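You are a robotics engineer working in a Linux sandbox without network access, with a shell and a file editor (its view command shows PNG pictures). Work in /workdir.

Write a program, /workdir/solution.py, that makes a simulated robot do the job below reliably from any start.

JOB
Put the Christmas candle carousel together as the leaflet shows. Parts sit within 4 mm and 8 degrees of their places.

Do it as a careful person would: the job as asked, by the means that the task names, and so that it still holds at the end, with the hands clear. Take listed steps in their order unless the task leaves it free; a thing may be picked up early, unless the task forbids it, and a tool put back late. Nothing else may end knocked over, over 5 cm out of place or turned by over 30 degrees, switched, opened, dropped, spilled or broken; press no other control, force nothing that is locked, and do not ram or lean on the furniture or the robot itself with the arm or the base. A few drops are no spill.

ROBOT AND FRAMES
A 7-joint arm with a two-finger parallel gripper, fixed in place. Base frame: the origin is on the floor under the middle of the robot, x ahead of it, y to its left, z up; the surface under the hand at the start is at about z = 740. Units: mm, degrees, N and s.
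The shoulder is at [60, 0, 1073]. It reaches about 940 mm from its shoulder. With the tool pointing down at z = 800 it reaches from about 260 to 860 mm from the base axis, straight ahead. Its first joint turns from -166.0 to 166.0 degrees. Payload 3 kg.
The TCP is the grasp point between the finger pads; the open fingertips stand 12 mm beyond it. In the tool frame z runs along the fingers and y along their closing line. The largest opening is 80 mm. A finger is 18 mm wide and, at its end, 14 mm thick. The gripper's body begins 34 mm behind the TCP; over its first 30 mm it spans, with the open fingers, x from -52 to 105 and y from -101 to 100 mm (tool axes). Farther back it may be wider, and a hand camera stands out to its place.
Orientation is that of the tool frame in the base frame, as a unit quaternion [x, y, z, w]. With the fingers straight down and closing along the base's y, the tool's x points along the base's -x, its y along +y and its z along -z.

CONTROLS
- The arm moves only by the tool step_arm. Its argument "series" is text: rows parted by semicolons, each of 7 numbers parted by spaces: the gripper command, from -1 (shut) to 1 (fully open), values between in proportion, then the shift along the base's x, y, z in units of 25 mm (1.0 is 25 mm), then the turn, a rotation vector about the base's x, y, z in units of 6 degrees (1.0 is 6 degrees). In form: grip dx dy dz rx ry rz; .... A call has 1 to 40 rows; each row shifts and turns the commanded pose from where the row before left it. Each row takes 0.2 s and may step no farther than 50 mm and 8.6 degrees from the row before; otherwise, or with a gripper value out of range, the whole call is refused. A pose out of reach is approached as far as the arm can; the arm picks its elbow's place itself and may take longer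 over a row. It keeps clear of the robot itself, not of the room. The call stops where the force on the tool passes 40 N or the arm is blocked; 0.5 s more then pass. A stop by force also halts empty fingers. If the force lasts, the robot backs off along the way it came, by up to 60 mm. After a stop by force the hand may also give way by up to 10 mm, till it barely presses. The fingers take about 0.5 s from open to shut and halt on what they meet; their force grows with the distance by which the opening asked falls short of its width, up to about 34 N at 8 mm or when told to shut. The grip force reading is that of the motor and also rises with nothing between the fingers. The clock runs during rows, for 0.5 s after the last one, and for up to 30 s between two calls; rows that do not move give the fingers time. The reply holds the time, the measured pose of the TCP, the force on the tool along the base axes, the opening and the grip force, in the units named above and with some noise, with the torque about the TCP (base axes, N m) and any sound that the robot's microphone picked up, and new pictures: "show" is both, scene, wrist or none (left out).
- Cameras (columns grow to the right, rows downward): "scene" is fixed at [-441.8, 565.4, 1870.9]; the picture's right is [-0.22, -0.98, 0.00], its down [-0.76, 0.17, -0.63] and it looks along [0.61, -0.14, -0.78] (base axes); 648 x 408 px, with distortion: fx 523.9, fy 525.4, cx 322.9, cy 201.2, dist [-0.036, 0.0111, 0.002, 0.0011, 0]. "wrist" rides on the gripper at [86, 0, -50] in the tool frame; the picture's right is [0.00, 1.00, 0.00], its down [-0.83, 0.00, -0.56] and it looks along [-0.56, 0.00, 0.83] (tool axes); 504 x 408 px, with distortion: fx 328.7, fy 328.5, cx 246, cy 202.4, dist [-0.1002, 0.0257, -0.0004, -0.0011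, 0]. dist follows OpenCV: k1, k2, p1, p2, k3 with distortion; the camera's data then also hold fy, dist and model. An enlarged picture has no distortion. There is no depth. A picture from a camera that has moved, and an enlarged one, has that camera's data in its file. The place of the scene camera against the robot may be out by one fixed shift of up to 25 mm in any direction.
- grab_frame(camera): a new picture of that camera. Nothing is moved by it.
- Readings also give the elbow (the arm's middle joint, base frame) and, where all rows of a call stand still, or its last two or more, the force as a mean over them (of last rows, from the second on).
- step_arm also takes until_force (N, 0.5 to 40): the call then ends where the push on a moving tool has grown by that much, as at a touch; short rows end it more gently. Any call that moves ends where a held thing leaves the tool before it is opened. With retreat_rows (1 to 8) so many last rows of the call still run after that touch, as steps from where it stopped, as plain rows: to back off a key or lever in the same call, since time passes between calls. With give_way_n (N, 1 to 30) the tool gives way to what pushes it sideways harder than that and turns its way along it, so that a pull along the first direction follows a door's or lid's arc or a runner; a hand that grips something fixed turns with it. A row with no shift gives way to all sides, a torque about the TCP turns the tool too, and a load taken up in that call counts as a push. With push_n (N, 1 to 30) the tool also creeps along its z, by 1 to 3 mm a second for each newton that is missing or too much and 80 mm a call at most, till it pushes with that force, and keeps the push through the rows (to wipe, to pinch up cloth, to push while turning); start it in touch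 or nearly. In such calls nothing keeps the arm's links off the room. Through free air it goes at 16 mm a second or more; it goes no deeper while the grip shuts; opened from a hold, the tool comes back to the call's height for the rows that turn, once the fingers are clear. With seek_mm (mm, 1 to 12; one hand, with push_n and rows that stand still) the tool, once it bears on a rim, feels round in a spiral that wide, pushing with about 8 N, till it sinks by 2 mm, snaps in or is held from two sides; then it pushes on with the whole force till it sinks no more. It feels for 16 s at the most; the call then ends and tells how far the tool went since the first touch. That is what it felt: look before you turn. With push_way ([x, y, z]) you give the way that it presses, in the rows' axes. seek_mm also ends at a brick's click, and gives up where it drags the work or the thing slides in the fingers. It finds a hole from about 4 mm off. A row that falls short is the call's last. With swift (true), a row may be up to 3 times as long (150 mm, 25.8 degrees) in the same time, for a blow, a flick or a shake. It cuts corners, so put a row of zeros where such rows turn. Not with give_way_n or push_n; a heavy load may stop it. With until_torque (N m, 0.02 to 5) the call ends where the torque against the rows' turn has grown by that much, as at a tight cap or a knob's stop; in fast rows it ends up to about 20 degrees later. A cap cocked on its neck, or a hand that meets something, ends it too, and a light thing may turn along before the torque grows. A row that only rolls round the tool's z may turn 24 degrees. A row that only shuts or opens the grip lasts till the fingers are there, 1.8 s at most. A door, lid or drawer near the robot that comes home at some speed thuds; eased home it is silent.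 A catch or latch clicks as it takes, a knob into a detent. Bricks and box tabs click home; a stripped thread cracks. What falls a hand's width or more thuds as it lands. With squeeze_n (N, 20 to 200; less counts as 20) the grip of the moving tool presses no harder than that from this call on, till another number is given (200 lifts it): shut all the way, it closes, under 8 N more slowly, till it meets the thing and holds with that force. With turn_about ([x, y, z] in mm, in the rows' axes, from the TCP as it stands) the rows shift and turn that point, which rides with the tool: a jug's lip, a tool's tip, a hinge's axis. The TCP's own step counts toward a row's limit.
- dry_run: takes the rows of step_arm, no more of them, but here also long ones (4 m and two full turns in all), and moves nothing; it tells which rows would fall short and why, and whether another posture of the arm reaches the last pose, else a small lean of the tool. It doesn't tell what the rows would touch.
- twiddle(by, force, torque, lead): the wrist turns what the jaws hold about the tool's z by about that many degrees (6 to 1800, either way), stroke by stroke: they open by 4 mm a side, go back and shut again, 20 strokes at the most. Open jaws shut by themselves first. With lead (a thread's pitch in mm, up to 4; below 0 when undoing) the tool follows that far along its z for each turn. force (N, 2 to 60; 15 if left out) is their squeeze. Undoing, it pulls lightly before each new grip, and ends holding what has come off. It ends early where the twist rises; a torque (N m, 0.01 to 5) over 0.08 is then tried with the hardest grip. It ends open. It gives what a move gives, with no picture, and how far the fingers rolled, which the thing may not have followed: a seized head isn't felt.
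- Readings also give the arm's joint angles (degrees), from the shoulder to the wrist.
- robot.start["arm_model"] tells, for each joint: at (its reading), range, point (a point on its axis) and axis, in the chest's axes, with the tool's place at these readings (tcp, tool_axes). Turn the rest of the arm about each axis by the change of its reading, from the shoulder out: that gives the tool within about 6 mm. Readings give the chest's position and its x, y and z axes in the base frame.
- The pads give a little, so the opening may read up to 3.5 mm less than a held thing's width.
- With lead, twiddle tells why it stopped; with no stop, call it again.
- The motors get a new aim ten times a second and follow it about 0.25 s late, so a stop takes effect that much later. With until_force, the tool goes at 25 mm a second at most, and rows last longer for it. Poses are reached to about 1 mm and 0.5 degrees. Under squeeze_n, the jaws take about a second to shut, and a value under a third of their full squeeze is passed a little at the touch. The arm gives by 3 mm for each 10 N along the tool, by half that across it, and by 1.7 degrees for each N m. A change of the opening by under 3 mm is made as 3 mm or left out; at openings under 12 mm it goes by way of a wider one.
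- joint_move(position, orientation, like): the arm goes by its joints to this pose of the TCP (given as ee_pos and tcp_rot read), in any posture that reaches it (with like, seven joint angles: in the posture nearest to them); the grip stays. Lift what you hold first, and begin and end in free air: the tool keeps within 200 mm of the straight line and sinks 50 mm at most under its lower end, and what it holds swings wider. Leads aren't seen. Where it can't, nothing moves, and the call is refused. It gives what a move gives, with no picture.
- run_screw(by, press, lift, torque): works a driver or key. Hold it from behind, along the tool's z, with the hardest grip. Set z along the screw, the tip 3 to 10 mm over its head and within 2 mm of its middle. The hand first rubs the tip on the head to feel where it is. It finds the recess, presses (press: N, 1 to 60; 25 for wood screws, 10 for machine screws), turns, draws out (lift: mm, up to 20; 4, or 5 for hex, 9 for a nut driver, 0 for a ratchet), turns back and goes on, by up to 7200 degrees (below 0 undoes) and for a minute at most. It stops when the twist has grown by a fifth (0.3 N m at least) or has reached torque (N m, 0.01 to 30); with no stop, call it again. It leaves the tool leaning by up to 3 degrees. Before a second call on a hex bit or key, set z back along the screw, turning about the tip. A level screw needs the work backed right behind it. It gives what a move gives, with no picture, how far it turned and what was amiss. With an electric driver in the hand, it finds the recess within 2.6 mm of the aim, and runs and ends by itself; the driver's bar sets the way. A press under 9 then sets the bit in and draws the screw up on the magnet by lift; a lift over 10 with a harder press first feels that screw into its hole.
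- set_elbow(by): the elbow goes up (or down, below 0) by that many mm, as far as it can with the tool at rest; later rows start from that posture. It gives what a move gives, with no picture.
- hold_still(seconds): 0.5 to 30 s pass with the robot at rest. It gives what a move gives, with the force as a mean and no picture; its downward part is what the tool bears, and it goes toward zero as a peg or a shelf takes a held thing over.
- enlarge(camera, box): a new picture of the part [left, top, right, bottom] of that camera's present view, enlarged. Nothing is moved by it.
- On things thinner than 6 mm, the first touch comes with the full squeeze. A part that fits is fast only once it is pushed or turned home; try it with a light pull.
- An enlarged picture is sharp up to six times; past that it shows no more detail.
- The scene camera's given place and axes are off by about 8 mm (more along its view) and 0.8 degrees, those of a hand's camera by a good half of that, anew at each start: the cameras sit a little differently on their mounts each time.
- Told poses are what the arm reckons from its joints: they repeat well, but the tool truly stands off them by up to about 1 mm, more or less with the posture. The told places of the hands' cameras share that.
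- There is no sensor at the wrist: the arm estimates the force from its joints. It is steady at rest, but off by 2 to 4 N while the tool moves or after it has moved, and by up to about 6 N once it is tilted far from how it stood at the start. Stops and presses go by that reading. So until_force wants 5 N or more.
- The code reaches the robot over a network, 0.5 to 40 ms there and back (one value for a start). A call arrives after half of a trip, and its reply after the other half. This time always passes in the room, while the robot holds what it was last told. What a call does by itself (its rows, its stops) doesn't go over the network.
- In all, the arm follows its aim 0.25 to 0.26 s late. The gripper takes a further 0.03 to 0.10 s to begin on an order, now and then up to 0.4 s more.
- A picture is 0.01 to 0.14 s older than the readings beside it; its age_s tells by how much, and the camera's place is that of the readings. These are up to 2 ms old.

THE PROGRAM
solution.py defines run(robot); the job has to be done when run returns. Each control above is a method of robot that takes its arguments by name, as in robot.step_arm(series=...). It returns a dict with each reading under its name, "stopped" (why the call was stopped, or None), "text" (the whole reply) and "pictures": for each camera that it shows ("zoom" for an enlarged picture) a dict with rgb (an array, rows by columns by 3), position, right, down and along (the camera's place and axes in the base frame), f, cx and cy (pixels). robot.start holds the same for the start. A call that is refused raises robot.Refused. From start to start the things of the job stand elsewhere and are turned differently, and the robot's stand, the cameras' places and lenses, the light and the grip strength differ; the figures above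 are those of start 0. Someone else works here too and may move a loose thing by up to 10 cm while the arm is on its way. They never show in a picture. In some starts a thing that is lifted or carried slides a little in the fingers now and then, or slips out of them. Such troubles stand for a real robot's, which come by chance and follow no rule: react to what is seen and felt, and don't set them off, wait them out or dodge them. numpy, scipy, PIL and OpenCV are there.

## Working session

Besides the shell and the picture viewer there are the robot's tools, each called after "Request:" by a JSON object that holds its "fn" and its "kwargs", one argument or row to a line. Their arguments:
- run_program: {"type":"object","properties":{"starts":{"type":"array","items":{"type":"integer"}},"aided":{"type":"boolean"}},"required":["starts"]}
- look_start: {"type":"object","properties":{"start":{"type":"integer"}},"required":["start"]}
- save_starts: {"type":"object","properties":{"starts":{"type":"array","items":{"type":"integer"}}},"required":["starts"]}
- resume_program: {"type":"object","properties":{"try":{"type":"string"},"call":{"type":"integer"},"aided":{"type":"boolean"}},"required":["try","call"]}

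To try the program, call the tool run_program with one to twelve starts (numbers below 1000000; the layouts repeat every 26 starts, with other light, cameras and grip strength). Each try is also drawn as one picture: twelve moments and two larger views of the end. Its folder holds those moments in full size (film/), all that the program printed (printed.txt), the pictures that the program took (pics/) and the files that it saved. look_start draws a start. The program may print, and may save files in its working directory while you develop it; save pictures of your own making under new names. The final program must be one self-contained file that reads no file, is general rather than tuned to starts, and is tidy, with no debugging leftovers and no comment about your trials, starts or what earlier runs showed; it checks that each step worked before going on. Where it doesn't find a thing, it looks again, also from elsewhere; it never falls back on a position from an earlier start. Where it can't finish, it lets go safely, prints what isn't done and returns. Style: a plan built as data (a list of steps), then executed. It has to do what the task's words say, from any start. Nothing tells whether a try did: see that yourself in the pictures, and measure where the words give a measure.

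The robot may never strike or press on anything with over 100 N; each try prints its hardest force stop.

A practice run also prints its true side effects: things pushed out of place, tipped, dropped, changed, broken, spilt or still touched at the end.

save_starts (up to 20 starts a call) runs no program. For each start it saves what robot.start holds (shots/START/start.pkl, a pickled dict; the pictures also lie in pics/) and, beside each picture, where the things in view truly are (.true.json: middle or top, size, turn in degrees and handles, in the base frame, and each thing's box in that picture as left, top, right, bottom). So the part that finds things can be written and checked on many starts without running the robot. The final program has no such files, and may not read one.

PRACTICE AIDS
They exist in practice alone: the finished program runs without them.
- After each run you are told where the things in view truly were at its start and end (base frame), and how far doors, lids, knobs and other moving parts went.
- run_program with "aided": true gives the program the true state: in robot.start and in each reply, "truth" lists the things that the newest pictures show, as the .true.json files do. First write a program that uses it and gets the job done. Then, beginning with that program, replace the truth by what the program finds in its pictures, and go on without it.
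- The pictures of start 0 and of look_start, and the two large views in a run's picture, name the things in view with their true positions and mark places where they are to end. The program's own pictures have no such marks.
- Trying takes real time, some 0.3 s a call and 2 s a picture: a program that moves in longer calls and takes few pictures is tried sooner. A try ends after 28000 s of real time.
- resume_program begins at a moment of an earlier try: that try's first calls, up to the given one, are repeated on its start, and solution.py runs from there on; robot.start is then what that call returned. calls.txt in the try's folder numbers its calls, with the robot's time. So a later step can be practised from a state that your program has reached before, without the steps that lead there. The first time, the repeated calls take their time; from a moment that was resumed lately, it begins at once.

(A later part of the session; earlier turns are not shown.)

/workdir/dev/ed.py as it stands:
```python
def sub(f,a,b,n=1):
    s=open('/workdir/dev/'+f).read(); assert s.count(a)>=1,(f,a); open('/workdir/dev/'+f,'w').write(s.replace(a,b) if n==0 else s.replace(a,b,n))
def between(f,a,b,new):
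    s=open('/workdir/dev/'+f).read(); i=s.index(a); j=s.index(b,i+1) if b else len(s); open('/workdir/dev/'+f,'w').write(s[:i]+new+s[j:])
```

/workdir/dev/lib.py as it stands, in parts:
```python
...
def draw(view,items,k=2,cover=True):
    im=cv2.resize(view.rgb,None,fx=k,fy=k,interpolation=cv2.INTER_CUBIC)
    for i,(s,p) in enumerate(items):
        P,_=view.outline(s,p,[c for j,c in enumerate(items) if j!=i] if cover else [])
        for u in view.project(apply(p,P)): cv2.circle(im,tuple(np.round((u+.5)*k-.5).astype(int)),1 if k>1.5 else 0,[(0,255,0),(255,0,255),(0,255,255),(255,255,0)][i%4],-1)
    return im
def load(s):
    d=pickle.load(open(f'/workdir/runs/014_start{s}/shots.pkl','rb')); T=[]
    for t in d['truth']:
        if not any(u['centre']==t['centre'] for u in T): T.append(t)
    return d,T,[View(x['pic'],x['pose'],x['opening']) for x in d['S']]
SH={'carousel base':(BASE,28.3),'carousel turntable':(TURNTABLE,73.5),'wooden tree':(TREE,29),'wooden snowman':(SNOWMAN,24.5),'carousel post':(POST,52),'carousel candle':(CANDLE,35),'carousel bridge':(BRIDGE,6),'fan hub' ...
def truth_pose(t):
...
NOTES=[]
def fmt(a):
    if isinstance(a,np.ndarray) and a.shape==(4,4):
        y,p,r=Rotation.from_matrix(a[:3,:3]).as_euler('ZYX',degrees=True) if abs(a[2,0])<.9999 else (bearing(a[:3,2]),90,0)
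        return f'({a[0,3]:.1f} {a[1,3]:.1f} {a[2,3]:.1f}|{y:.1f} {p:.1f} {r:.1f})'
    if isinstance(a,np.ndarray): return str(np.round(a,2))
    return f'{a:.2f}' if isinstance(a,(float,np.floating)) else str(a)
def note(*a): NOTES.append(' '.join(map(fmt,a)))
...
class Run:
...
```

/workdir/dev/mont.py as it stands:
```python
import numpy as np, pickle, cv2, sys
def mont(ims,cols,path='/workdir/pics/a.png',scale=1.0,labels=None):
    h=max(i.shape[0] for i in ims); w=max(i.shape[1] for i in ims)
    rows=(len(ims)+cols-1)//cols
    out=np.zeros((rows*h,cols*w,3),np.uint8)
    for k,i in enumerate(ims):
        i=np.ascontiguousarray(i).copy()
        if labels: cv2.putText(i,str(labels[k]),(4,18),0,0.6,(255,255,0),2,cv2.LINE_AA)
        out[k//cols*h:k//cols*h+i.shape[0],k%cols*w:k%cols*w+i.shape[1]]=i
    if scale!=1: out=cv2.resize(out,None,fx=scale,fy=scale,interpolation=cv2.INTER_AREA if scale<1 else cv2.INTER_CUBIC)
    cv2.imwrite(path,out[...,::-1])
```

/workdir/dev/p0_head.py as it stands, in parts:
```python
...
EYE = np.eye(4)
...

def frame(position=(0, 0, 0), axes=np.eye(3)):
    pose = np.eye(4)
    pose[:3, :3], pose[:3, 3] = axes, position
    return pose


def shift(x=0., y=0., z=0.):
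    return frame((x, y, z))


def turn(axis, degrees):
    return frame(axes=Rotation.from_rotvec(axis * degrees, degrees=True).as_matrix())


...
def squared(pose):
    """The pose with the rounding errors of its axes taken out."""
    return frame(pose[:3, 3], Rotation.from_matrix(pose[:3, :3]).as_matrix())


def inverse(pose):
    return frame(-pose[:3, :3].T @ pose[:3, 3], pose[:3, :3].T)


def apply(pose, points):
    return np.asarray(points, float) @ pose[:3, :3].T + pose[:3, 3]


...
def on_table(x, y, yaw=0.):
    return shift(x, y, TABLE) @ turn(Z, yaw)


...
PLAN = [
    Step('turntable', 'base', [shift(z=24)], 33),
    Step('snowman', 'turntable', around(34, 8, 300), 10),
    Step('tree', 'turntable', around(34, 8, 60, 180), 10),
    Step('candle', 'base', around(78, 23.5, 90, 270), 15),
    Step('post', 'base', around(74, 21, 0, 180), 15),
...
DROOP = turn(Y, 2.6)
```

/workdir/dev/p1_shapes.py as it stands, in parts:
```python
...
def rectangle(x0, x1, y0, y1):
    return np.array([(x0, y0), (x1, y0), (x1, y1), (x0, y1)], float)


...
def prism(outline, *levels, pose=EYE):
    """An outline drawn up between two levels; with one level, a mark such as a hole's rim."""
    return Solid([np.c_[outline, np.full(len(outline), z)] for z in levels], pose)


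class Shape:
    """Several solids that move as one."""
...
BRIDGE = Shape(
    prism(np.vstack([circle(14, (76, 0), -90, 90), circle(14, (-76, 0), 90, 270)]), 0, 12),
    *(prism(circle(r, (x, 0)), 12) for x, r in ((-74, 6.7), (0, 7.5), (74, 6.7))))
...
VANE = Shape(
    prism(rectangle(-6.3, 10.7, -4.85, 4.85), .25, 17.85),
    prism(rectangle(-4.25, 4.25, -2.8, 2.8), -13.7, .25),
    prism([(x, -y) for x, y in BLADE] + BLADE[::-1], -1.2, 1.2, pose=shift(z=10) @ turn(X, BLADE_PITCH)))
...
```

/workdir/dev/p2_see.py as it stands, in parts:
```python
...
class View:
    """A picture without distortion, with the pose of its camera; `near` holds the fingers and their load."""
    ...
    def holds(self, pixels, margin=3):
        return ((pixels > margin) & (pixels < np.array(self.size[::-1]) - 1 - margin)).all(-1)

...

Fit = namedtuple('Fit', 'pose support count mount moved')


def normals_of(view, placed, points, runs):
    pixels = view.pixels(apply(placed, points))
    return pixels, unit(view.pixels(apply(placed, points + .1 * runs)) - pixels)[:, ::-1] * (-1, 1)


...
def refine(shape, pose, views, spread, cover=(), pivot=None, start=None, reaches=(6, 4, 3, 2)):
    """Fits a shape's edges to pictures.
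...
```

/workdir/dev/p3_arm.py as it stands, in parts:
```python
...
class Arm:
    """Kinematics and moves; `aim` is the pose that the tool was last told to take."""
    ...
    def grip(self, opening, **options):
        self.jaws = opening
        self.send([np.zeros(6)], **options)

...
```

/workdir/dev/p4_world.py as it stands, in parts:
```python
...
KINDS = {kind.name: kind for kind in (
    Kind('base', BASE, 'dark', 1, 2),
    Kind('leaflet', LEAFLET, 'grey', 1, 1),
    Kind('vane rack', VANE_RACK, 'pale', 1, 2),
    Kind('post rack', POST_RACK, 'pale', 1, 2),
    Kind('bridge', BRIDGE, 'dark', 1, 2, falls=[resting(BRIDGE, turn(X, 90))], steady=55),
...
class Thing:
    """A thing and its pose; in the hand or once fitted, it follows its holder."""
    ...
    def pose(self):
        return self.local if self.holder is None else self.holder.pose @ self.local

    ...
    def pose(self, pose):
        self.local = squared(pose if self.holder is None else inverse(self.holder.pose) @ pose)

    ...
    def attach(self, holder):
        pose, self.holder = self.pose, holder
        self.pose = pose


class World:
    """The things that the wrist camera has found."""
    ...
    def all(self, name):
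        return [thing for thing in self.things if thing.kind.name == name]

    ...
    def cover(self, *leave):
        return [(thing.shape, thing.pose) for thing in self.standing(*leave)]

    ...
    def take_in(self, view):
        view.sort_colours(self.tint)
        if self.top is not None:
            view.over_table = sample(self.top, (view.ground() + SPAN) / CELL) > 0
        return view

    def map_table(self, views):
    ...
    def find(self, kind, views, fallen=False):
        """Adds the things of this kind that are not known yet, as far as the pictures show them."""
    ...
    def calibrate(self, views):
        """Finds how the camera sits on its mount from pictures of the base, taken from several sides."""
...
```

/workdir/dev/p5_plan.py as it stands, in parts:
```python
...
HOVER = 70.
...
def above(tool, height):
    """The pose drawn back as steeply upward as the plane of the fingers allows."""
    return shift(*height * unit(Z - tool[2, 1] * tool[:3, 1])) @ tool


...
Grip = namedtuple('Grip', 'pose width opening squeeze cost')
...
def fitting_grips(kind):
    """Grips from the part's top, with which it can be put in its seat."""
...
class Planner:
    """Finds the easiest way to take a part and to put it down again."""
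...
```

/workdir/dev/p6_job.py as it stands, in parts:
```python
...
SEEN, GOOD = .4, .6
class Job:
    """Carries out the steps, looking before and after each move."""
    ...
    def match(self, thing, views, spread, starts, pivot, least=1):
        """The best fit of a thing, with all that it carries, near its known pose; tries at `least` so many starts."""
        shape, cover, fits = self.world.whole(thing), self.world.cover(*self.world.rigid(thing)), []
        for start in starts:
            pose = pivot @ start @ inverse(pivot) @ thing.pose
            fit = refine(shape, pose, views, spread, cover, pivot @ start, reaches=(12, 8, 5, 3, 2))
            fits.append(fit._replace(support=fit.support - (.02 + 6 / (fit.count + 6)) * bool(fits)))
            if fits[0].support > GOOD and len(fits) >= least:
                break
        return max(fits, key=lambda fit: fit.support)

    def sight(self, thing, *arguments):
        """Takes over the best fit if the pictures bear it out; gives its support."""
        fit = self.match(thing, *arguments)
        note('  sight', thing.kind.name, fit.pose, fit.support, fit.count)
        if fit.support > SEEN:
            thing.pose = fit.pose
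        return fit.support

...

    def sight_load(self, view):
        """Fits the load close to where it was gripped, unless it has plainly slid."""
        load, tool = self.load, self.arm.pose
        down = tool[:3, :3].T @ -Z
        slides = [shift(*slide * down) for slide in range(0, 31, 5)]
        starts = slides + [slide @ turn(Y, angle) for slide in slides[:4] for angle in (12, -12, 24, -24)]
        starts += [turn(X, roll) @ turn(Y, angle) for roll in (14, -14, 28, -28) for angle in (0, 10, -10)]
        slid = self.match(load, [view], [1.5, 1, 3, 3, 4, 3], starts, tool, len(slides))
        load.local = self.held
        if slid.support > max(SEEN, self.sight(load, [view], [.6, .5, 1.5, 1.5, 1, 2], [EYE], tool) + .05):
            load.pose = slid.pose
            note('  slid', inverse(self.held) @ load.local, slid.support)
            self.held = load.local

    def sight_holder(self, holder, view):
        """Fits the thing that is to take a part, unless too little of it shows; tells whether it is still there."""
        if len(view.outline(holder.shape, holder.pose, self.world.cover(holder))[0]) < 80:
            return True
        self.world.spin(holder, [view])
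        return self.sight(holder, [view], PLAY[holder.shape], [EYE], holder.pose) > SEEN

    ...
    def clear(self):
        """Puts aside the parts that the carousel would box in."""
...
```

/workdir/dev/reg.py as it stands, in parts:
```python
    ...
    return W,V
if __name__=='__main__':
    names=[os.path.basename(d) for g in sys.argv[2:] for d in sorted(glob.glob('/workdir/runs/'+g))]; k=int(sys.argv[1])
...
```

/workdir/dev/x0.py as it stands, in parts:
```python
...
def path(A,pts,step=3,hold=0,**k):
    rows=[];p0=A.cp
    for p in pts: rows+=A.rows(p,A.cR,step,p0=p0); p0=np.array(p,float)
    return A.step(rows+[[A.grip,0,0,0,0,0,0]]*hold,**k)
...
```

```bash
cd /workdir/dev; cat > pm.py <<'E'
import sys,cv2
from mont import mont
run=sys.argv[1]; cols=int(sys.argv[2]); k=float(sys.argv[3]); ids=[int(a) for a in sys.argv[4:]]
mont([cv2.resize(cv2.imread(f'/workdir/runs/{run}/pics/{i:03d}_wrist.png')[::-1,::-1,::-1].copy(),None,fx=k,fy=k,interpolation=cv2.INTER_CUBIC) for i in ids],cols,labels=ids)
E
python3 pm.py 030_start143 4 0.75 666 674 680 690 698 701 704 710 717 724 727 731 736 739 742 748
```

```text
(no output)
```

View /workdir/pics/a.png

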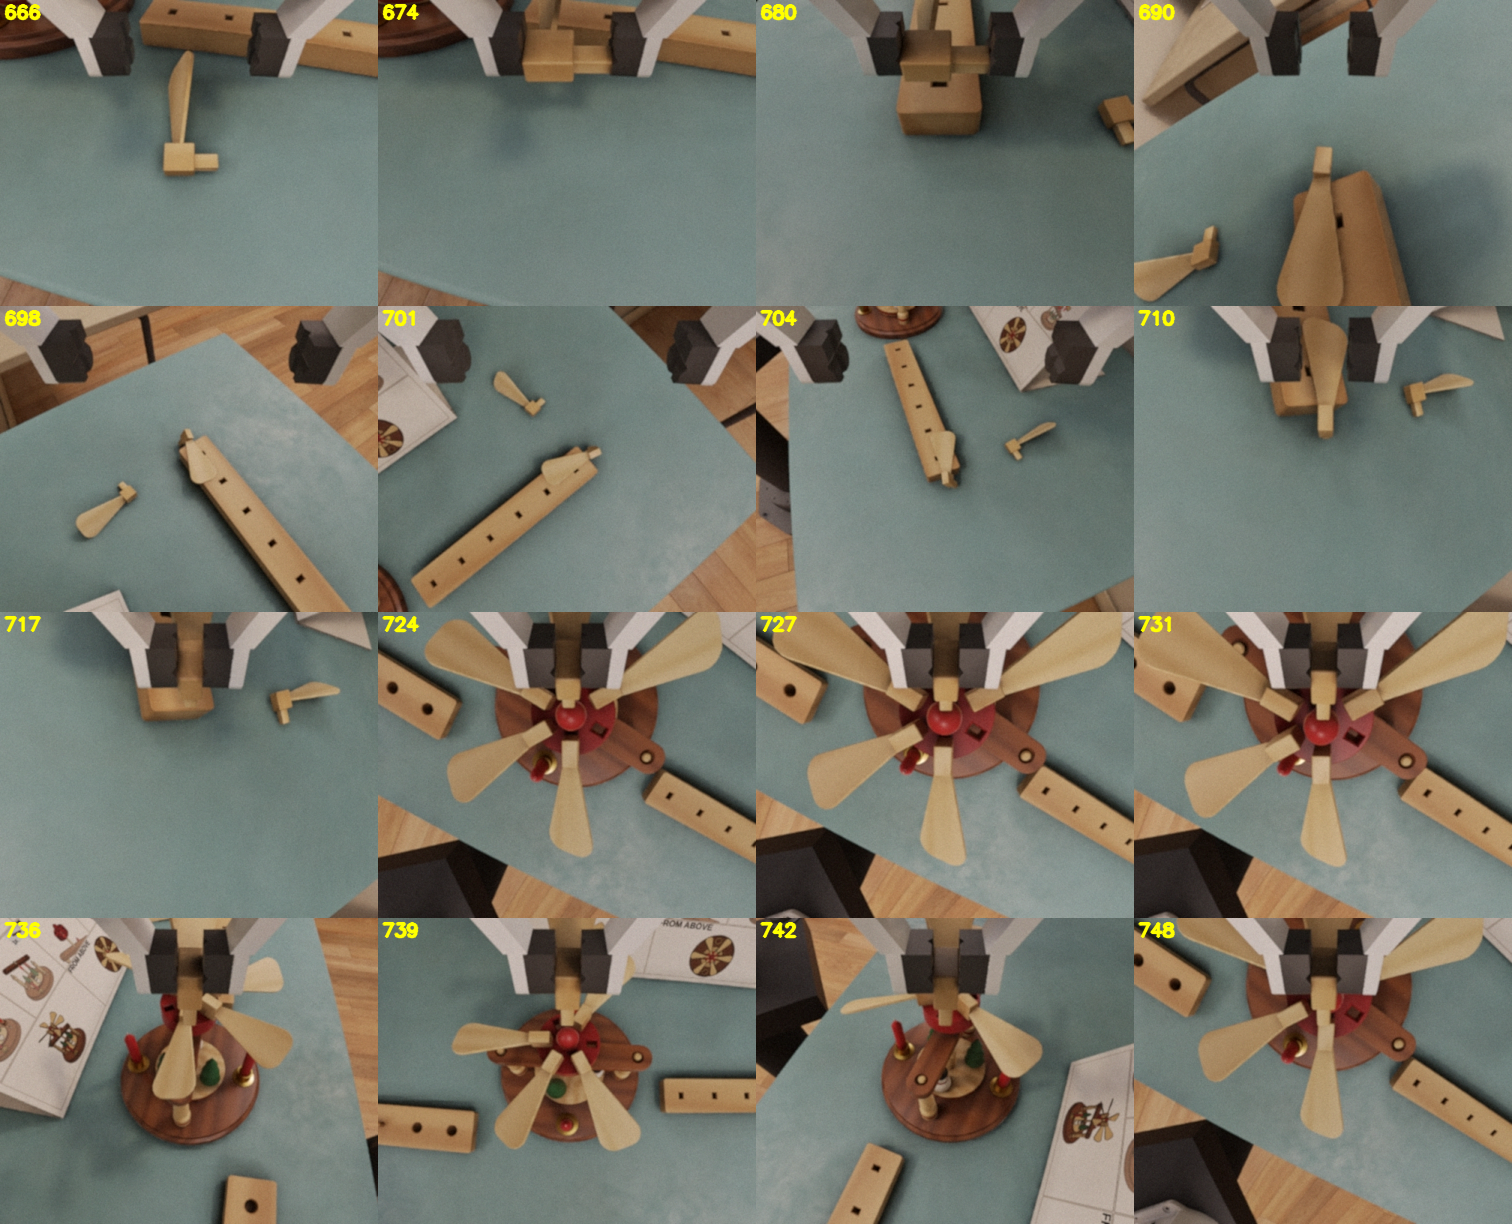

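```bash
cd /workdir/dev; python3 pm.py 030_start143 4 0.75 753 764 781 797 929 945 961 966 969 973 978 983 986 989 994 999; cat > rep.py <<'E'
from lib import *
import json,glob
class Final:
    """pictures of a run of the final build"""
    def __init__(s,name):
        s.dir=f'/workdir/runs/{name}/pics'; s.ids=sorted(int(os.path.basename(f).split('_')[0]) for f in glob.glob(s.dir+'/*_wrist.png'))
        s.start=pickle.load(open('/workdir/runs/029_start130/shots.pkl','rb'))['start']
        x=Run('029_start130').shots[0]; s.camera=inverse(x['pose'])@View(dict(x['pic'],rgb=cv2.imdecode(x['pic']['rgb'],1)),x['pose'],80).pose
        s.W=World()
    def view(s,i,opening=80):
        p=json.load(open(f'{s.dir}/{i:03d}_wrist.json')); p['rgb']=cv2.imread(f'{s.dir}/{i:03d}_wrist.png')[...,::-1].copy()
        tool=squared(frame(p['position'],Rotation.from_matrix(np.c_[p['right'],p['down'],p['along']]).as_matrix())@inverse(s.camera))
        v=View(p,tool,opening); v.pose=v.pose@s.W.mount
        return v if s.W.tint is None else s.W.take_in(v)
    def survey(s):
        W=s.W; views=[s.view(i) for i in s.ids[1:15]]; W.map_table(views[:8]); [W.take_in(v) for v in views]
        for n in ('base','leaflet','turntable'): W.find(KINDS[n],views[:8])
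        W.calibrate(views[8:])
        for v in views: v.pose=v.pose@W.mount
        W.things=W.all('base'); W.map_table(views)
        for n in ('leaflet','vane rack','post rack'): W.find(KINDS[n],views)
    def job(s):
        class R: pass
        r=R(); r.start=dict(s.start); j=Job.__new__(Job); j.arm=Arm(r); j.world=s.W; j.planner=Planner(j.arm,j.world); j.load=j.grip=j.held=None; j.examined=[]
        return j
def put(j,v,opening): j.arm.now=dict(j.arm.now,ee_pos=v.tool[:3,3],tcp_rot=Rotation.from_matrix(v.tool[:3,:3]).as_quat(),opening=opening)
E
python3 - <<'E'
from rep import *
F=Final('030_start143'); F.survey(); print(NOTES); pickle.dump((F.W.mount,F.W.tint,F.W.top,[(t.kind.name,t.pose) for t in F.W.things]),open('w143.pkl','wb'))
for i in (710,717,724,727,731,748,753,764,781,797,929,945,961,966,969,973,978,983): print(i,fmt(F.view(i).tool))
E
```

```text
['find base (430.0 386.3 740.0|133.9 0.0 0.0) 0.44 0.92 2', 'find leaflet (633.3 416.3 740.0|-47.7 0.0 0.0) 0.51 0.90 4', 'find turntable (337.5 581.1 740.0|43.5 0.0 0.0) 0.42 0.88 4', 'calibrate [-0.85  1.7   5.48  0.05 -0.02  0.02] 0.65', 'find leaflet (632.0 415.8 740.0|-48.0 0.0 0.0) 0.82 1.22 4', 'find vane rack (616.0 151.3 740.0|135.2 0.0 0.0) 0.61 1.09 4', 'find post rack (188.0 502.2 740.0|132.3 0.0 0.0) 0.70 1.12 3']
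710 (701.1 14.0 840.1|-70.0 -21.2 -149.9)
717 (701.5 12.9 840.5|-69.2 -21.1 -149.8)
724 (437.5 409.4 980.8|-104.1 -48.1 177.6)
727 (437.3 408.8 958.7|-102.6 -52.3 178.4)
731 (434.4 403.7 955.7|-101.5 -51.0 177.6)
748 (431.3 400.7 980.9|-103.1 -52.9 -179.9)
753 (350.4 441.5 1027.0|140.9 -6.2 -179.8)
764 (431.5 400.0 980.5|-102.4 -52.8 178.3)
781 (431.4 400.5 980.0|-105.8 -52.5 179.7)
797 (430.6 399.9 979.6|-105.5 -53.0 179.0)
929 (431.3 398.3 979.9|-104.9 -51.5 -179.4)
945 (431.5 399.5 980.6|-104.2 -53.6 178.3)
961 (431.2 399.7 980.0|-104.8 -53.7 179.3)
966 (350.0 441.8 1026.8|141.2 -6.1 -179.9)
969 (420.7 373.1 1043.9|-134.1 -24.2 179.8)
973 (517.1 338.7 1027.1|-24.2 -6.4 -179.8)
978 (431.7 399.3 980.9|-103.8 -53.8 178.4)
983 (350.5 441.6 1026.3|141.0 -6.5 179.9)
```

View /workdir/pics/a.png

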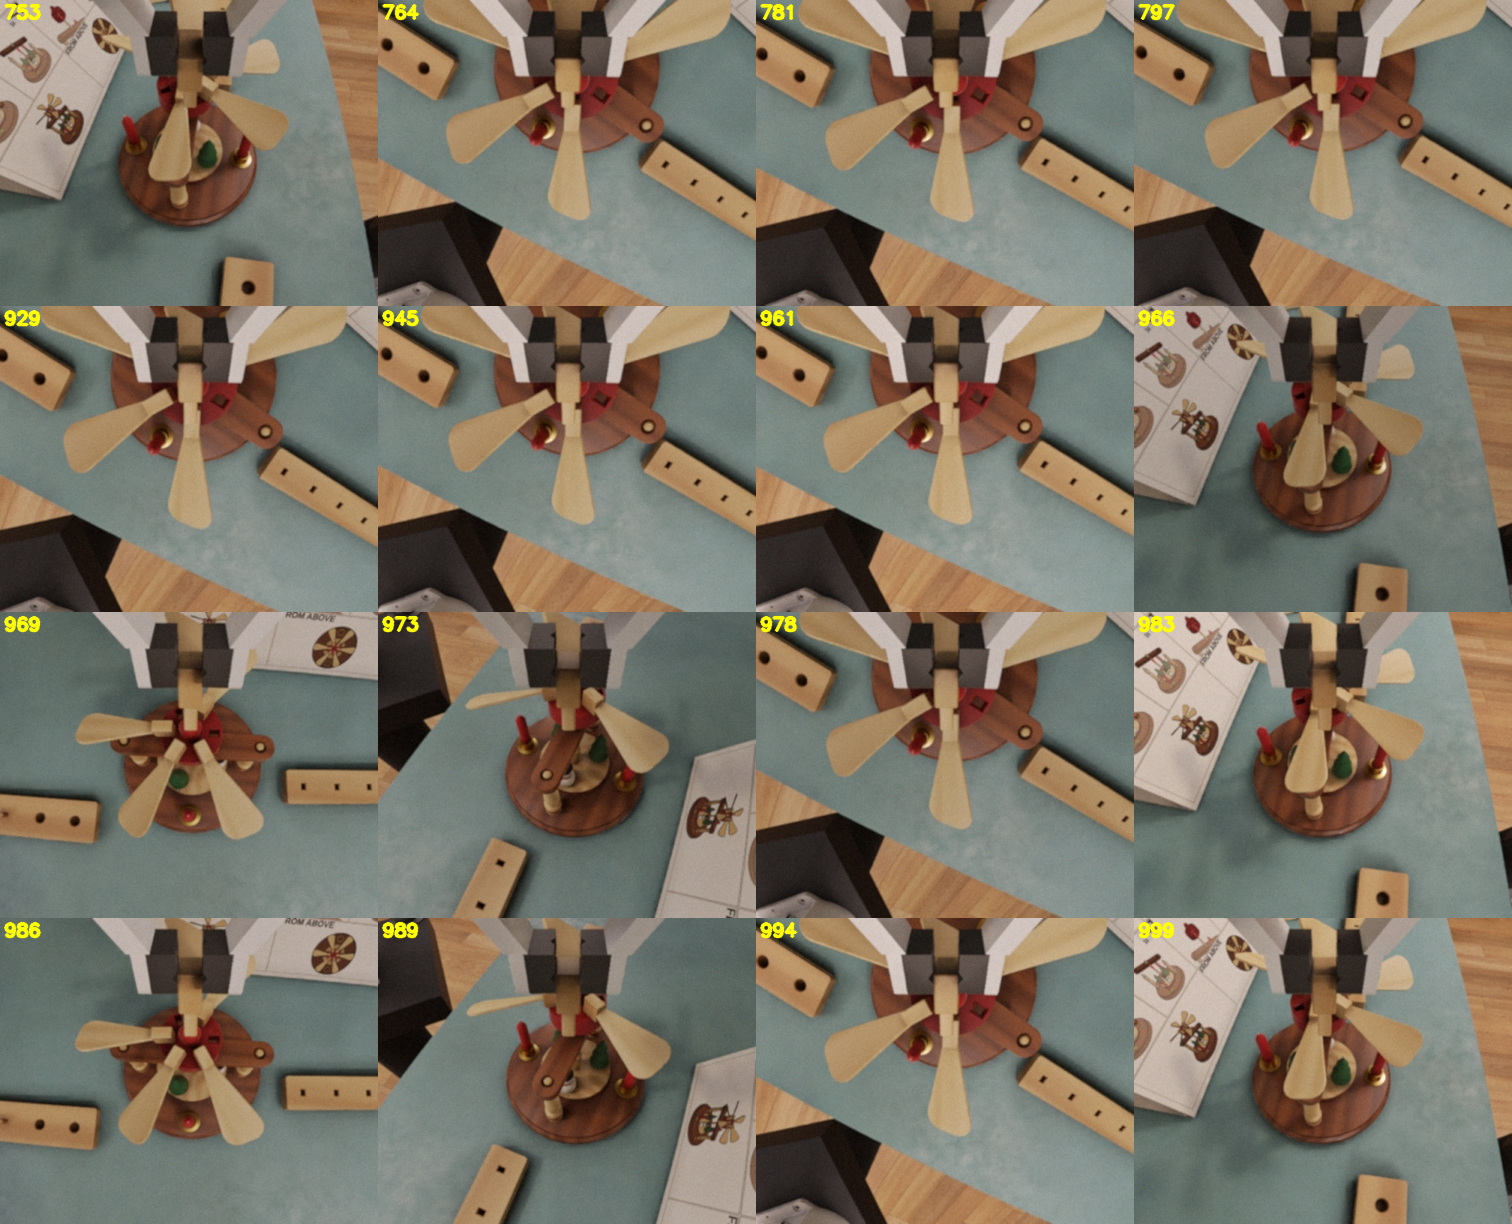

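```bash
cd /workdir/dev; cat > r143.py <<'E'
from rep import *
F=Final('030_start143'); W=F.W; W.mount,W.tint,W.top,th=pickle.load(open('w143.pkl','rb')); W.things=[Thing(KINDS[n],p) for n,p in th]
base,=W.all('base'); base.pose=on_table(430,384,133)
def add(n,holder,local):
    t=Thing(KINDS[n],holder.pose@local); t.attach(holder); W.things.append(t); return t
tt=add('turntable',base,shift(z=24)@turn(Z,-107-133)); 
for st in PLAN[1:6]:
    for s in st.seats: add(st.part,W.all(st.holder)[0],s)
hub=add('hub',base,shift(z=144.8)@turn(Z,76-133))
for a in (60,120,180,300): add('vane',hub,turn(Z,a)@shift(21.3,0,17.8)@DROOP)
j=F.job()
def grab():
    v=F.view(710,18); put(j,v,18)
    best=None
    for g in fitting_grips(KINDS['vane']):
        tool=above(v.tool,-HOVER); p=tool@inverse(g.pose); e=abs(p[2,0])
        f=refine(VANE,p,[v],[4,4,.7,2.5,2,5],W.cover(),frame(p[:3,3]),reaches=(12,8,5,3,2))
        if best is None or f.support*(f.count>60)>best[0].support: best=f,g,tool
    f,g,tool=best; t=Thing(KINDS['vane'],f.pose); W.things.append(t); t.holder=j.arm; t.local=inverse(g.pose); j.load,j.grip,j.held=t,g,t.local
    return t,f,g
def see(i):
    v=F.view(i,9); put(j,v,9); j.sight_load(v); v.near.append((j.load.shape,j.load.pose)); return W.take_in(v)
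if __name__=='__main__':
    t,f,g=grab(); print(fmt(f.pose),f.support,fmt(g.pose)); ims=[]
    for i in (717,724,727,731,748,764):
        NOTES.clear(); v=see(i); ok=j.sight_holder(hub,v) if i>717 else None
        print(i,ok,'local',fmt(inverse(t.local)),'world',fmt(t.pose),NOTES)
        im=draw(v,[(x.shape,x.pose) for x in W.things if x.kind.name in('vane','hub')],3)[::-1,::-1]; ims.append(im[60:660,500:1020].copy())
    mont(ims,3)
E
python3 r143.py
```

```text
(740.7 36.0 754.9|122.5 -0.9 -28.8) 0.6832750945939609 (2.0 0.0 26.6|180.0 -24.0 180.0)
717 None local (2.9 -0.7 28.6|-176.3 -48.9 176.0) world (707.5 27.9 816.8|134.3 -22.2 -32.7) ['  sight vane (712.2 18.0 817.2|122.6 -0.4 -27.5) 0.42 70', '  slid (11.5 -0.6 -0.5|-0.8 -25.0 -2.3) 0.54']
724 True local (4.0 -1.1 28.7|-174.6 -53.3 175.7) world (436.4 408.4 951.8|72.0 -5.3 -0.8) ['  sight vane (436.4 407.9 952.4|73.6 -1.2 -0.5) 0.36 56', '  slid (1.2 0.6 -0.3|-1.4 -4.4 0.2) 0.59', '  sight hub (430.8 385.0 884.8|73.5 -1.2 -2.4) 0.62 1009']
727 True local (3.6 -0.9 28.5|-173.4 -53.5 174.6) world (436.6 406.0 930.1|73.8 -1.4 -2.2) ['  sight vane (436.6 406.0 930.1|73.8 -1.4 -2.2) 0.61 62', '  sight hub (429.3 381.6 884.7|74.5 -2.3 -2.1) 0.65 1070']
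731 False local (1.5 -0.8 27.5|-173.4 -55.2 176.4) world (434.0 404.4 928.2|73.0 -4.3 -0.3) ['  sight vane (433.6 401.9 927.4|74.6 -2.3 -0.9) 0.44 69', '  slid (3.4 -0.0 1.2|-1.8 -1.9 0.6) 0.67', '  sight hub (428.5 381.4 884.7|73.9 -3.2 -1.9) 0.23 1008']
748 True local (1.5 -0.8 27.3|-174.5 -55.4 177.0) world (431.2 400.6 953.5|73.9 -2.6 -1.6) ['  sight vane (431.5 400.5 953.5|73.7 -2.6 -2.0) 0.38 48', '  slid (0.1 0.2 0.1|0.5 -0.1 0.4) 0.58', '  sight hub (430.6 384.5 884.8|73.5 -1.2 -2.0) 0.61 748']
764 True local (1.4 -0.9 27.3|-175.5 -55.4 177.3) world (430.7 400.0 953.2|73.9 -2.7 -0.4) ['  sight vane (430.7 400.0 953.2|73.9 -2.7 -0.4) 0.62 54', '  sight hub (430.7 384.4 884.8|73.5 -1.1 -2.0) 0.60 769']
```

View /workdir/pics/a.png

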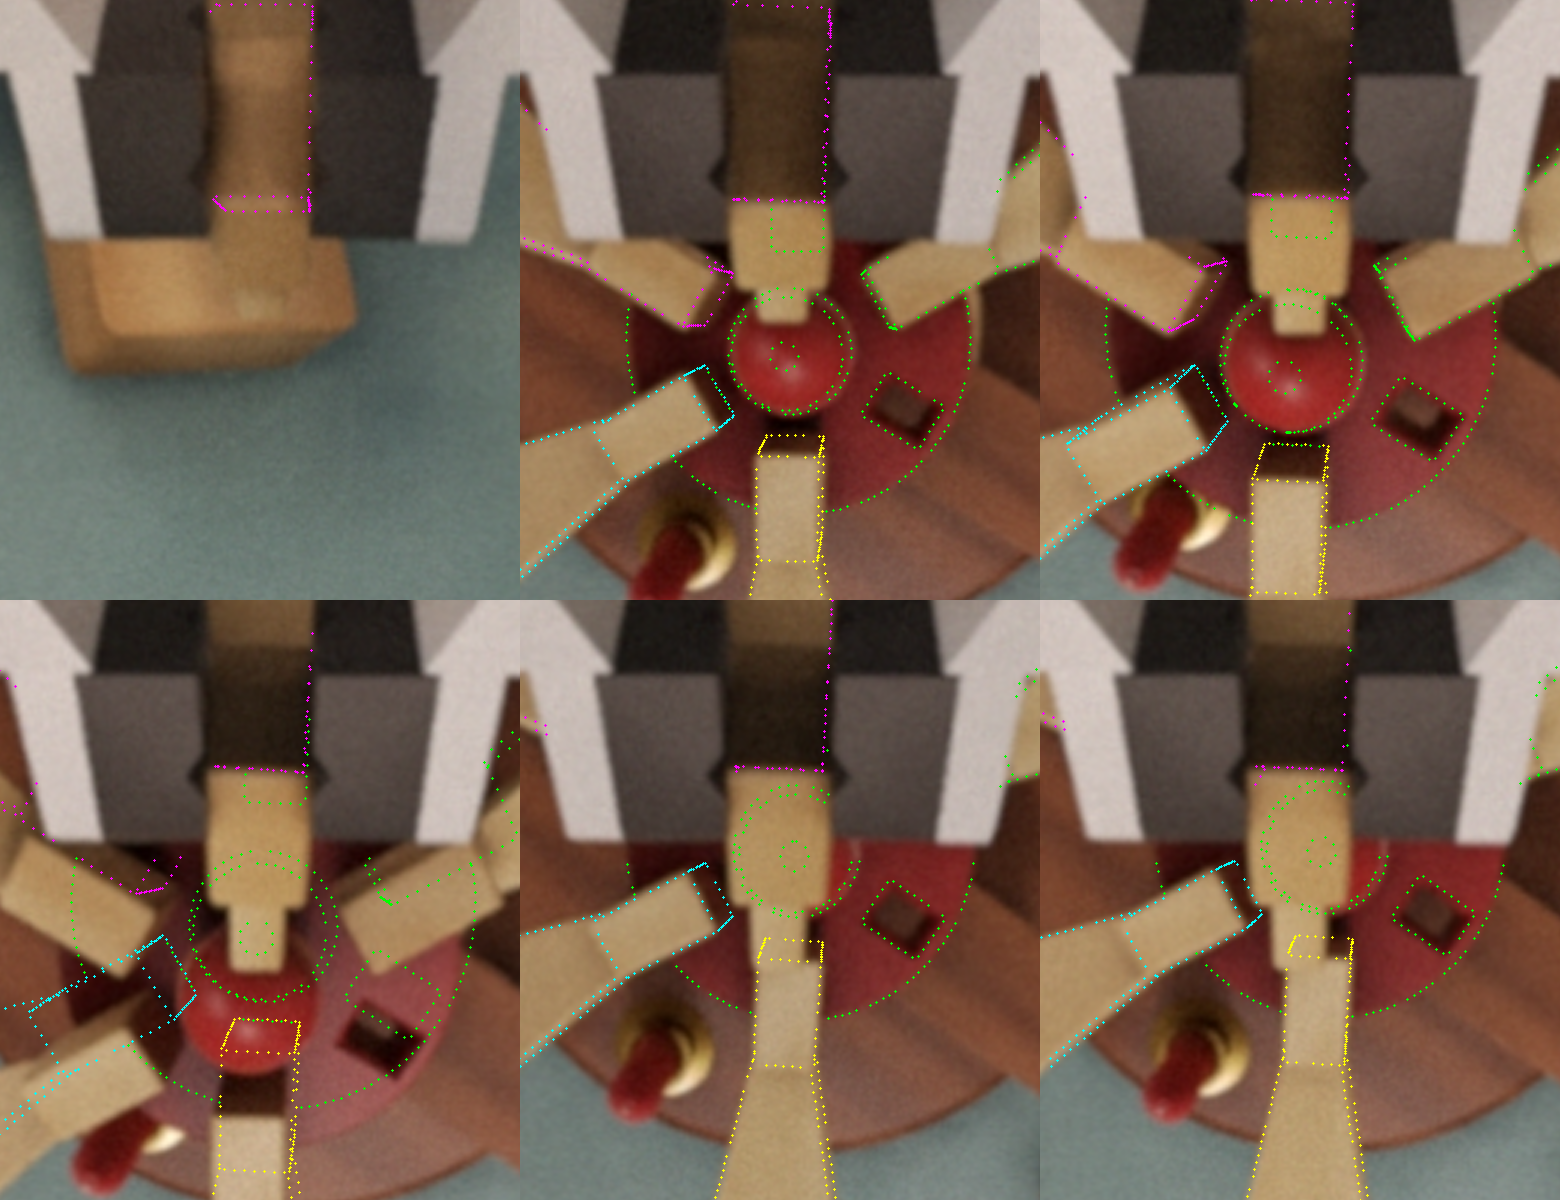

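```bash
cd /workdir/dev; cat slips.py | head -30; python3 - <<'E'
import glob,re,numpy as np
for f in sorted(glob.glob('/workdir/runs/02[789]*/log.txt')):
    kind=None; out=[]
    for l in open(f):
        w=l.split()
        if len(w)>2 and w[1]=='move': kind=w[2]+w[3]
        if len(w)>2 and w[1]=='slid':
            n=np.array(re.findall(r'-?\d+\.\d+',l),float)
            if np.abs(n[3:6]).max()>8 or np.linalg.norm(n[:3])>5: out.append(f'{w[0]}:{kind} d{np.linalg.norm(n[:3]):.0f} a{np.linalg.norm(n[3:6]):.0f} s{n[6]}')
    if out: print(f.split('/')[3][-3:],'; '.join(out[:9]),len(out))
E
```

```text
import glob,re,sys
for f in sorted(glob.glob(f'/workdir/runs/{sys.argv[1]}_start*/log.txt')):
    L=open(f).read().split('\n'); T={int(l.split()[0]):float(l.split()[1]) for l in open(f.replace('log.txt','calls.txt')) if l[0].isdigit()}
    g=None; n=0
    for i,l in enumerate(L):
        if ' gripped ' in l and 'TROUBLE' not in l: g=l; n+=1
        if 'slipped' in l:
            st=[k for k in L[i-2:i+2] if 'left the tool' in k]; c=int((st or [l])[0].split()[0])
            print(f.split('/')[3],n,l.split()[3],'from',g.split('(')[1].split('|')[0],'at',st[0].split('one')[-1] if st else '?','dt',round(T[c]-T[int(g.split()[0])],1))
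100 269:post19 d18 a1 s0.73; 704:vane9.40 d9 a22 s0.45 2
103 58:vane2.40 d9 a15 s0.64; 592:candle14 d5 a1 s0.82; 721:hub58 d7 a2 s0.69 3
104 69:bridge28 d5 a4 s0.84 1
105 58:vane2.40 d5 a14 s0.44; 63:vane2.40 d15 a31 s0.66; 412:vane32 d3 a9 s0.68; 543:vane9.40 d2 a11 s0.55 4
107 58:vane2.40 d7 a12 s0.48; 586:vane32 d4 a20 s0.73; 671:vane9.40 d3 a13 s0.76 3
108 59:vane2.40 d6 a14 s0.58 1
109 59:vane2.40 d9 a18 s0.42 1
110 61:vane2.40 d9 a17 s0.46 1
111 459:vane2.40 d9 a20 s0.66 1
116 85:vane8.80 d2 a10 s0.71 1
122 403:vane32 d3 a9 s0.68 1
132 616:vane9.40 d3 a13 s0.58 1
```

```bash
cd /workdir/dev; cat > e_tmp.py <<'E'
from ed import sub, between
sub('p2_see.py',"""Fit = namedtuple('Fit', 'pose support count mount moved')
""","""Fit = namedtuple('Fit', 'pose support count mount moved')


def gain(fit):
    \"\"\"How many more edges a fit has found than chance would give; hiding its edges does a pose no good.\"\"\"
    return (fit.support - .3) * fit.count
""")
sub('p6_job.py',"        return max(fits, key=lambda fit: fit.support)\n\n    def sight(self","        return max(fits, key=gain)\n\n    def sight(self")
between('p6_job.py',"    def sight_load(self, view):","    def sight_holder(",'''    def sight_load(self, view):
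        """Fits the load close to where it was held, unless it has plainly slid."""
        load, tool = self.load, self.arm.pose
        down = tool[:3, :3].T @ -Z
        slides = [shift(*slide * down) for slide in range(0, 31, 5)]
        starts = slides + [inverse(load.local @ self.grip.pose)]
        starts += [slide @ turn(Y, angle) for slide in slides[:4] for angle in (12, -12, 24, -24)]
        starts += [turn(X, roll) @ turn(Y, angle) for roll in (14, -14, 28, -28) for angle in (0, 10, -10)]
        slid = self.match(load, [view], [1.5, 1, 3, 3, 4, 3], starts, tool, len(slides) + 1)
        load.local = self.held
        kept = self.match(load, [view], [.6, .5, 1.5, 1.5, 1, 2], [EYE], tool)
        note('  sight', load.kind.name, kept.pose, kept.support, kept.count)
        if slid.support > SEEN and gain(slid) > gain(kept) + .05 * kept.count:
            load.pose = slid.pose
            note('  slid', inverse(self.held) @ load.local, slid.support, slid.count)
            self.held = load.local
        elif kept.support > SEEN:
            load.pose = kept.pose

''')
E
python3 e_tmp.py; cat > hold.py <<'E'
"""in-hand test: python3 hold.py VARIANT part-of-2"""
from lib import *
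import glob,random
var=sys.argv[1]
if var=='old': exec(open('old8/p6_job.py').read())
if 'fat' in var:
    FINGER=Shape(prism(rectangle(-9,9,-1,14),-7,12.5),FINGER.solids[1])
random.seed(1); cases=[]
for name in sorted(glob.glob('/workdir/runs/02[89]*')):
    r=Run(name.split('/')[-1]); holds=[]; cur=[]
    for i,x in enumerate(r.shots):
        h=[(n,inverse(x['pose'])@p) for n,p,k in x['things'] if k=='hand']
        if h and x['opening']>1.5 and (not cur or cur[-1][1]==h[0][0] and abs(x['opening']-r.shots[i-1]['opening'])<1 and x['call']-r.shots[i-1]['call']<12): cur.append((i,*h[0]))
        else:
            if len(cur)>1: holds.append(cur)
            cur=[(i,*h[0])] if h else []
    for hd in holds:
        o=r.shots[hd[0][0]]['opening']; key=hd[0][1]+(('9' if 8<o<11 else '32' if o>25 else 'x') if hd[0][1]=='vane' else '')
        for k,(i,n,loc) in enumerate(hd):
            if random.random()<{'vane9':.2,'vane32':.08,'vanex':.3}.get(key,.08): cases.append((r.dir.split('/')[-1],i,key,loc))
from collections import defaultdict
R=defaultdict(lambda:[0,0]); bad=[]; last=None
for name,i,key,loc in cases:
    if name!=last: r=Run(name); last=name
    v=r.view(i); j=r.job(i); t=j.load; down=j.arm.pose[:3,:3].T@-Z
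    pts=t.shape.cloud if t.shape is not VANE else np.array([(0,0,-13.7),(0,0,0)])
    s=random.choice((1,-1))
    for test,P in (('same',EYE),('slide',shift(*-down*random.uniform(4,12))),('pivot',turn(Y,s*random.uniform(10,25)))):
        t.local=j.held=P@loc; j.grip=Grip(inverse(t.local),0,0,0,0); j.sight_load(v)
        e=np.linalg.norm(apply(t.local,pts)-apply(loc,pts),axis=1).max() if t.shape is VANE or t.shape is BRIDGE else np.linalg.norm(t.local[:3,3]-loc[:3,3])
        R[key,test][0]+=e<2.5; R[key,test][1]+=1
        if e>=2.5 and test=='same': bad.append(f'{name[-3:]}#{i}:{key}:{e:.0f}')
for key in sorted({k for k,_ in R}): print(var,key,*[f'{t} {R[key,t][0]}/{R[key,t][1]}' for t in ('same','slide','pivot')])
print(bad)
E
python3 r143.py | cut -c1-330; export OMP_NUM_THREADS=1 OPENBLAS_NUM_THREADS=1; (timeout 3000 python3 hold.py old > h_old.txt 2>&1 &) ; timeout 560 python3 hold.py new > h_new.txt 2>&1; cat h_old.txt h_new.txt
```

```text
(740.7 36.0 754.9|122.5 -0.9 -28.8) 0.6832750945939609 (2.0 0.0 26.6|180.0 -24.0 180.0)
717 None local (2.9 -0.7 28.6|-176.3 -48.9 176.0) world (707.5 27.9 816.8|134.3 -22.2 -32.7) ['  sight vane (712.2 18.0 817.2|122.6 -0.4 -27.5) 0.42 70', '  slid (11.5 -0.6 -0.5|-0.8 -25.0 -2.3) 0.54 67']
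724 True local (4.0 -1.2 57.6|-176.4 -53.7 177.1) world (436.8 411.3 923.1|72.7 -5.6 0.0) ['  sight vane (436.4 407.9 952.4|73.6 -1.2 -0.5) 0.36 56', '  slid (3.7 1.5 -29.1|-0.8 -4.8 1.0) 0.52 108', '  sight hub (430.8 385.0 884.8|73.5 -1.2 -2.4) 0.62 1011']
727 True local (3.6 -1.2 57.3|-175.6 -54.0 176.8) world (436.5 407.1 901.3|74.3 -1.7 -0.9) ['  sight vane (436.5 407.1 901.3|74.3 -1.7 -0.9) 0.54 92', '  sight hub (429.3 381.6 884.7|74.5 -2.3 -2.1) 0.64 1072']
731 False local (4.0 -1.2 57.6|-176.4 -53.7 177.1) world (433.1 402.7 898.0|75.3 -2.7 -0.2) ['  sight vane (434.6 403.1 898.1|74.9 -3.1 -1.4) 0.37 77', '  sight hub (428.5 381.3 884.7|73.9 -3.1 -1.9) 0.23 1006']
748 True local (4.0 -1.2 57.6|-176.4 -53.7 177.1) world (431.1 397.5 923.3|75.8 -0.9 -1.8) ['  sight vane (432.4 398.0 923.6|75.5 -1.2 -2.8) 0.24 77', '  sight hub (430.6 384.5 884.8|73.5 -1.1 -2.0) 0.62 740']
764 True local (4.0 -1.2 57.6|-176.4 -53.7 177.1) world (430.2 397.1 922.9|75.0 -1.0 -0.7) ['  sight vane (431.5 397.9 923.0|75.0 -1.6 -1.6) 0.37 92', '  sight hub (430.7 384.4 884.8|73.5 -1.2 -2.0) 0.61 771']
new bridge same 4/4 slide 3/4 pivot 1/4
new candle same 16/16 slide 14/16 pivot 3/16
new hub same 5/5 slide 5/5 pivot 5/5
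new post same 16/16 slide 16/16 pivot 13/16
new snowman same 4/4 slide 3/4 pivot 4/4
new tree same 9/9 slide 9/9 pivot 9/9
new turntable same 8/8 slide 8/8 pivot 6/8
new vane32 same 18/18 slide 18/18 pivot 18/18
new vane9 same 94/94 slide 93/94 pivot 93/94
new vanex same 19/19 slide 17/19 pivot 13/19
[]
```

```bash
cd /workdir; ls; ls dev; cmp solution.py dev/sol_030.py && echo same; wc -l dev/p?_*.py; cat dev/h_old.txt dev/h_new.txt 2>/dev/null | tail -30
```

```text
dev
pics
runs
shots
solution.py
start0
ba.py
build.py
c_fit.py
c_test.py
cal1.pkl
col.py
d1.txt
d2.txt
dry.py
e1.py
e_tmp.py
ed.py
f_test.py
fin.py
fin2.py
fin3.py
g0.py
h_new.txt
h_old.txt
hold.py
hook.py
ins.py
k_test.py
lay.py
lg
lib.py
m_base.py
m_hand.py
m_parts.py
mont.py
mounts.pkl
old1
old2
old3
old4
old5
old6
old7
old8
p0_head.py
p1_shapes.py
p2_see.py
p3_arm.py
p4_world.py
p5_plan.py
p6_job.py
p_test.py
pin.py
pl.py
pm.py
r143.py
r_fit.py
reg.py
rep.py
rest.py
s_t.py
slips.py
sol_020.py
sol_030.py
st.py
sup.py
t.py
t1.py
t2.py
t3.py
t4.py
t5.py
t6.py
t7.py
t8.py
t9.py
tr
v_fit.py
v_fit2.py
v_items.pkl
v_t3.py
v_test.py
w0.pkl
w10.pkl
w12.pkl
w143.pkl
w17.pkl
w22.pkl
w24.pkl
w3.pkl
w5.pkl
x0.py
same
  119 dev/p0_head.py
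  153 dev/p1_shapes.py
  180 dev/p2_see.py
  139 dev/p3_arm.py
  434 dev/p4_world.py
  360 dev/p5_plan.py
  493 dev/p6_job.py
 1878 total
old bridge same 4/4 slide 3/4 pivot 1/4
old candle same 16/16 slide 14/16 pivot 3/16
old hub same 5/5 slide 5/5 pivot 5/5
old post same 16/16 slide 16/16 pivot 13/16
old snowman same 4/4 slide 3/4 pivot 4/4
old tree same 9/9 slide 9/9 pivot 9/9
old turntable same 8/8 slide 8/8 pivot 6/8
old vane32 same 18/18 slide 18/18 pivot 18/18
old vane9 same 94/94 slide 93/94 pivot 93/94
old vanex same 19/19 slide 17/19 pivot 13/19
[]
new bridge same 4/4 slide 3/4 pivot 1/4
new candle same 16/16 slide 14/16 pivot 3/16
new hub same 5/5 slide 5/5 pivot 5/5
new post same 16/16 slide 16/16 pivot 13/16
new snowman same 4/4 slide 3/4 pivot 4/4
new tree same 9/9 slide 9/9 pivot 9/9
new turntable same 8/8 slide 8/8 pivot 6/8
new vane32 same 18/18 slide 18/18 pivot 18/18
new vane9 same 94/94 slide 93/94 pivot 93/94
new vanex same 19/19 slide 17/19 pivot 13/19
[]
```

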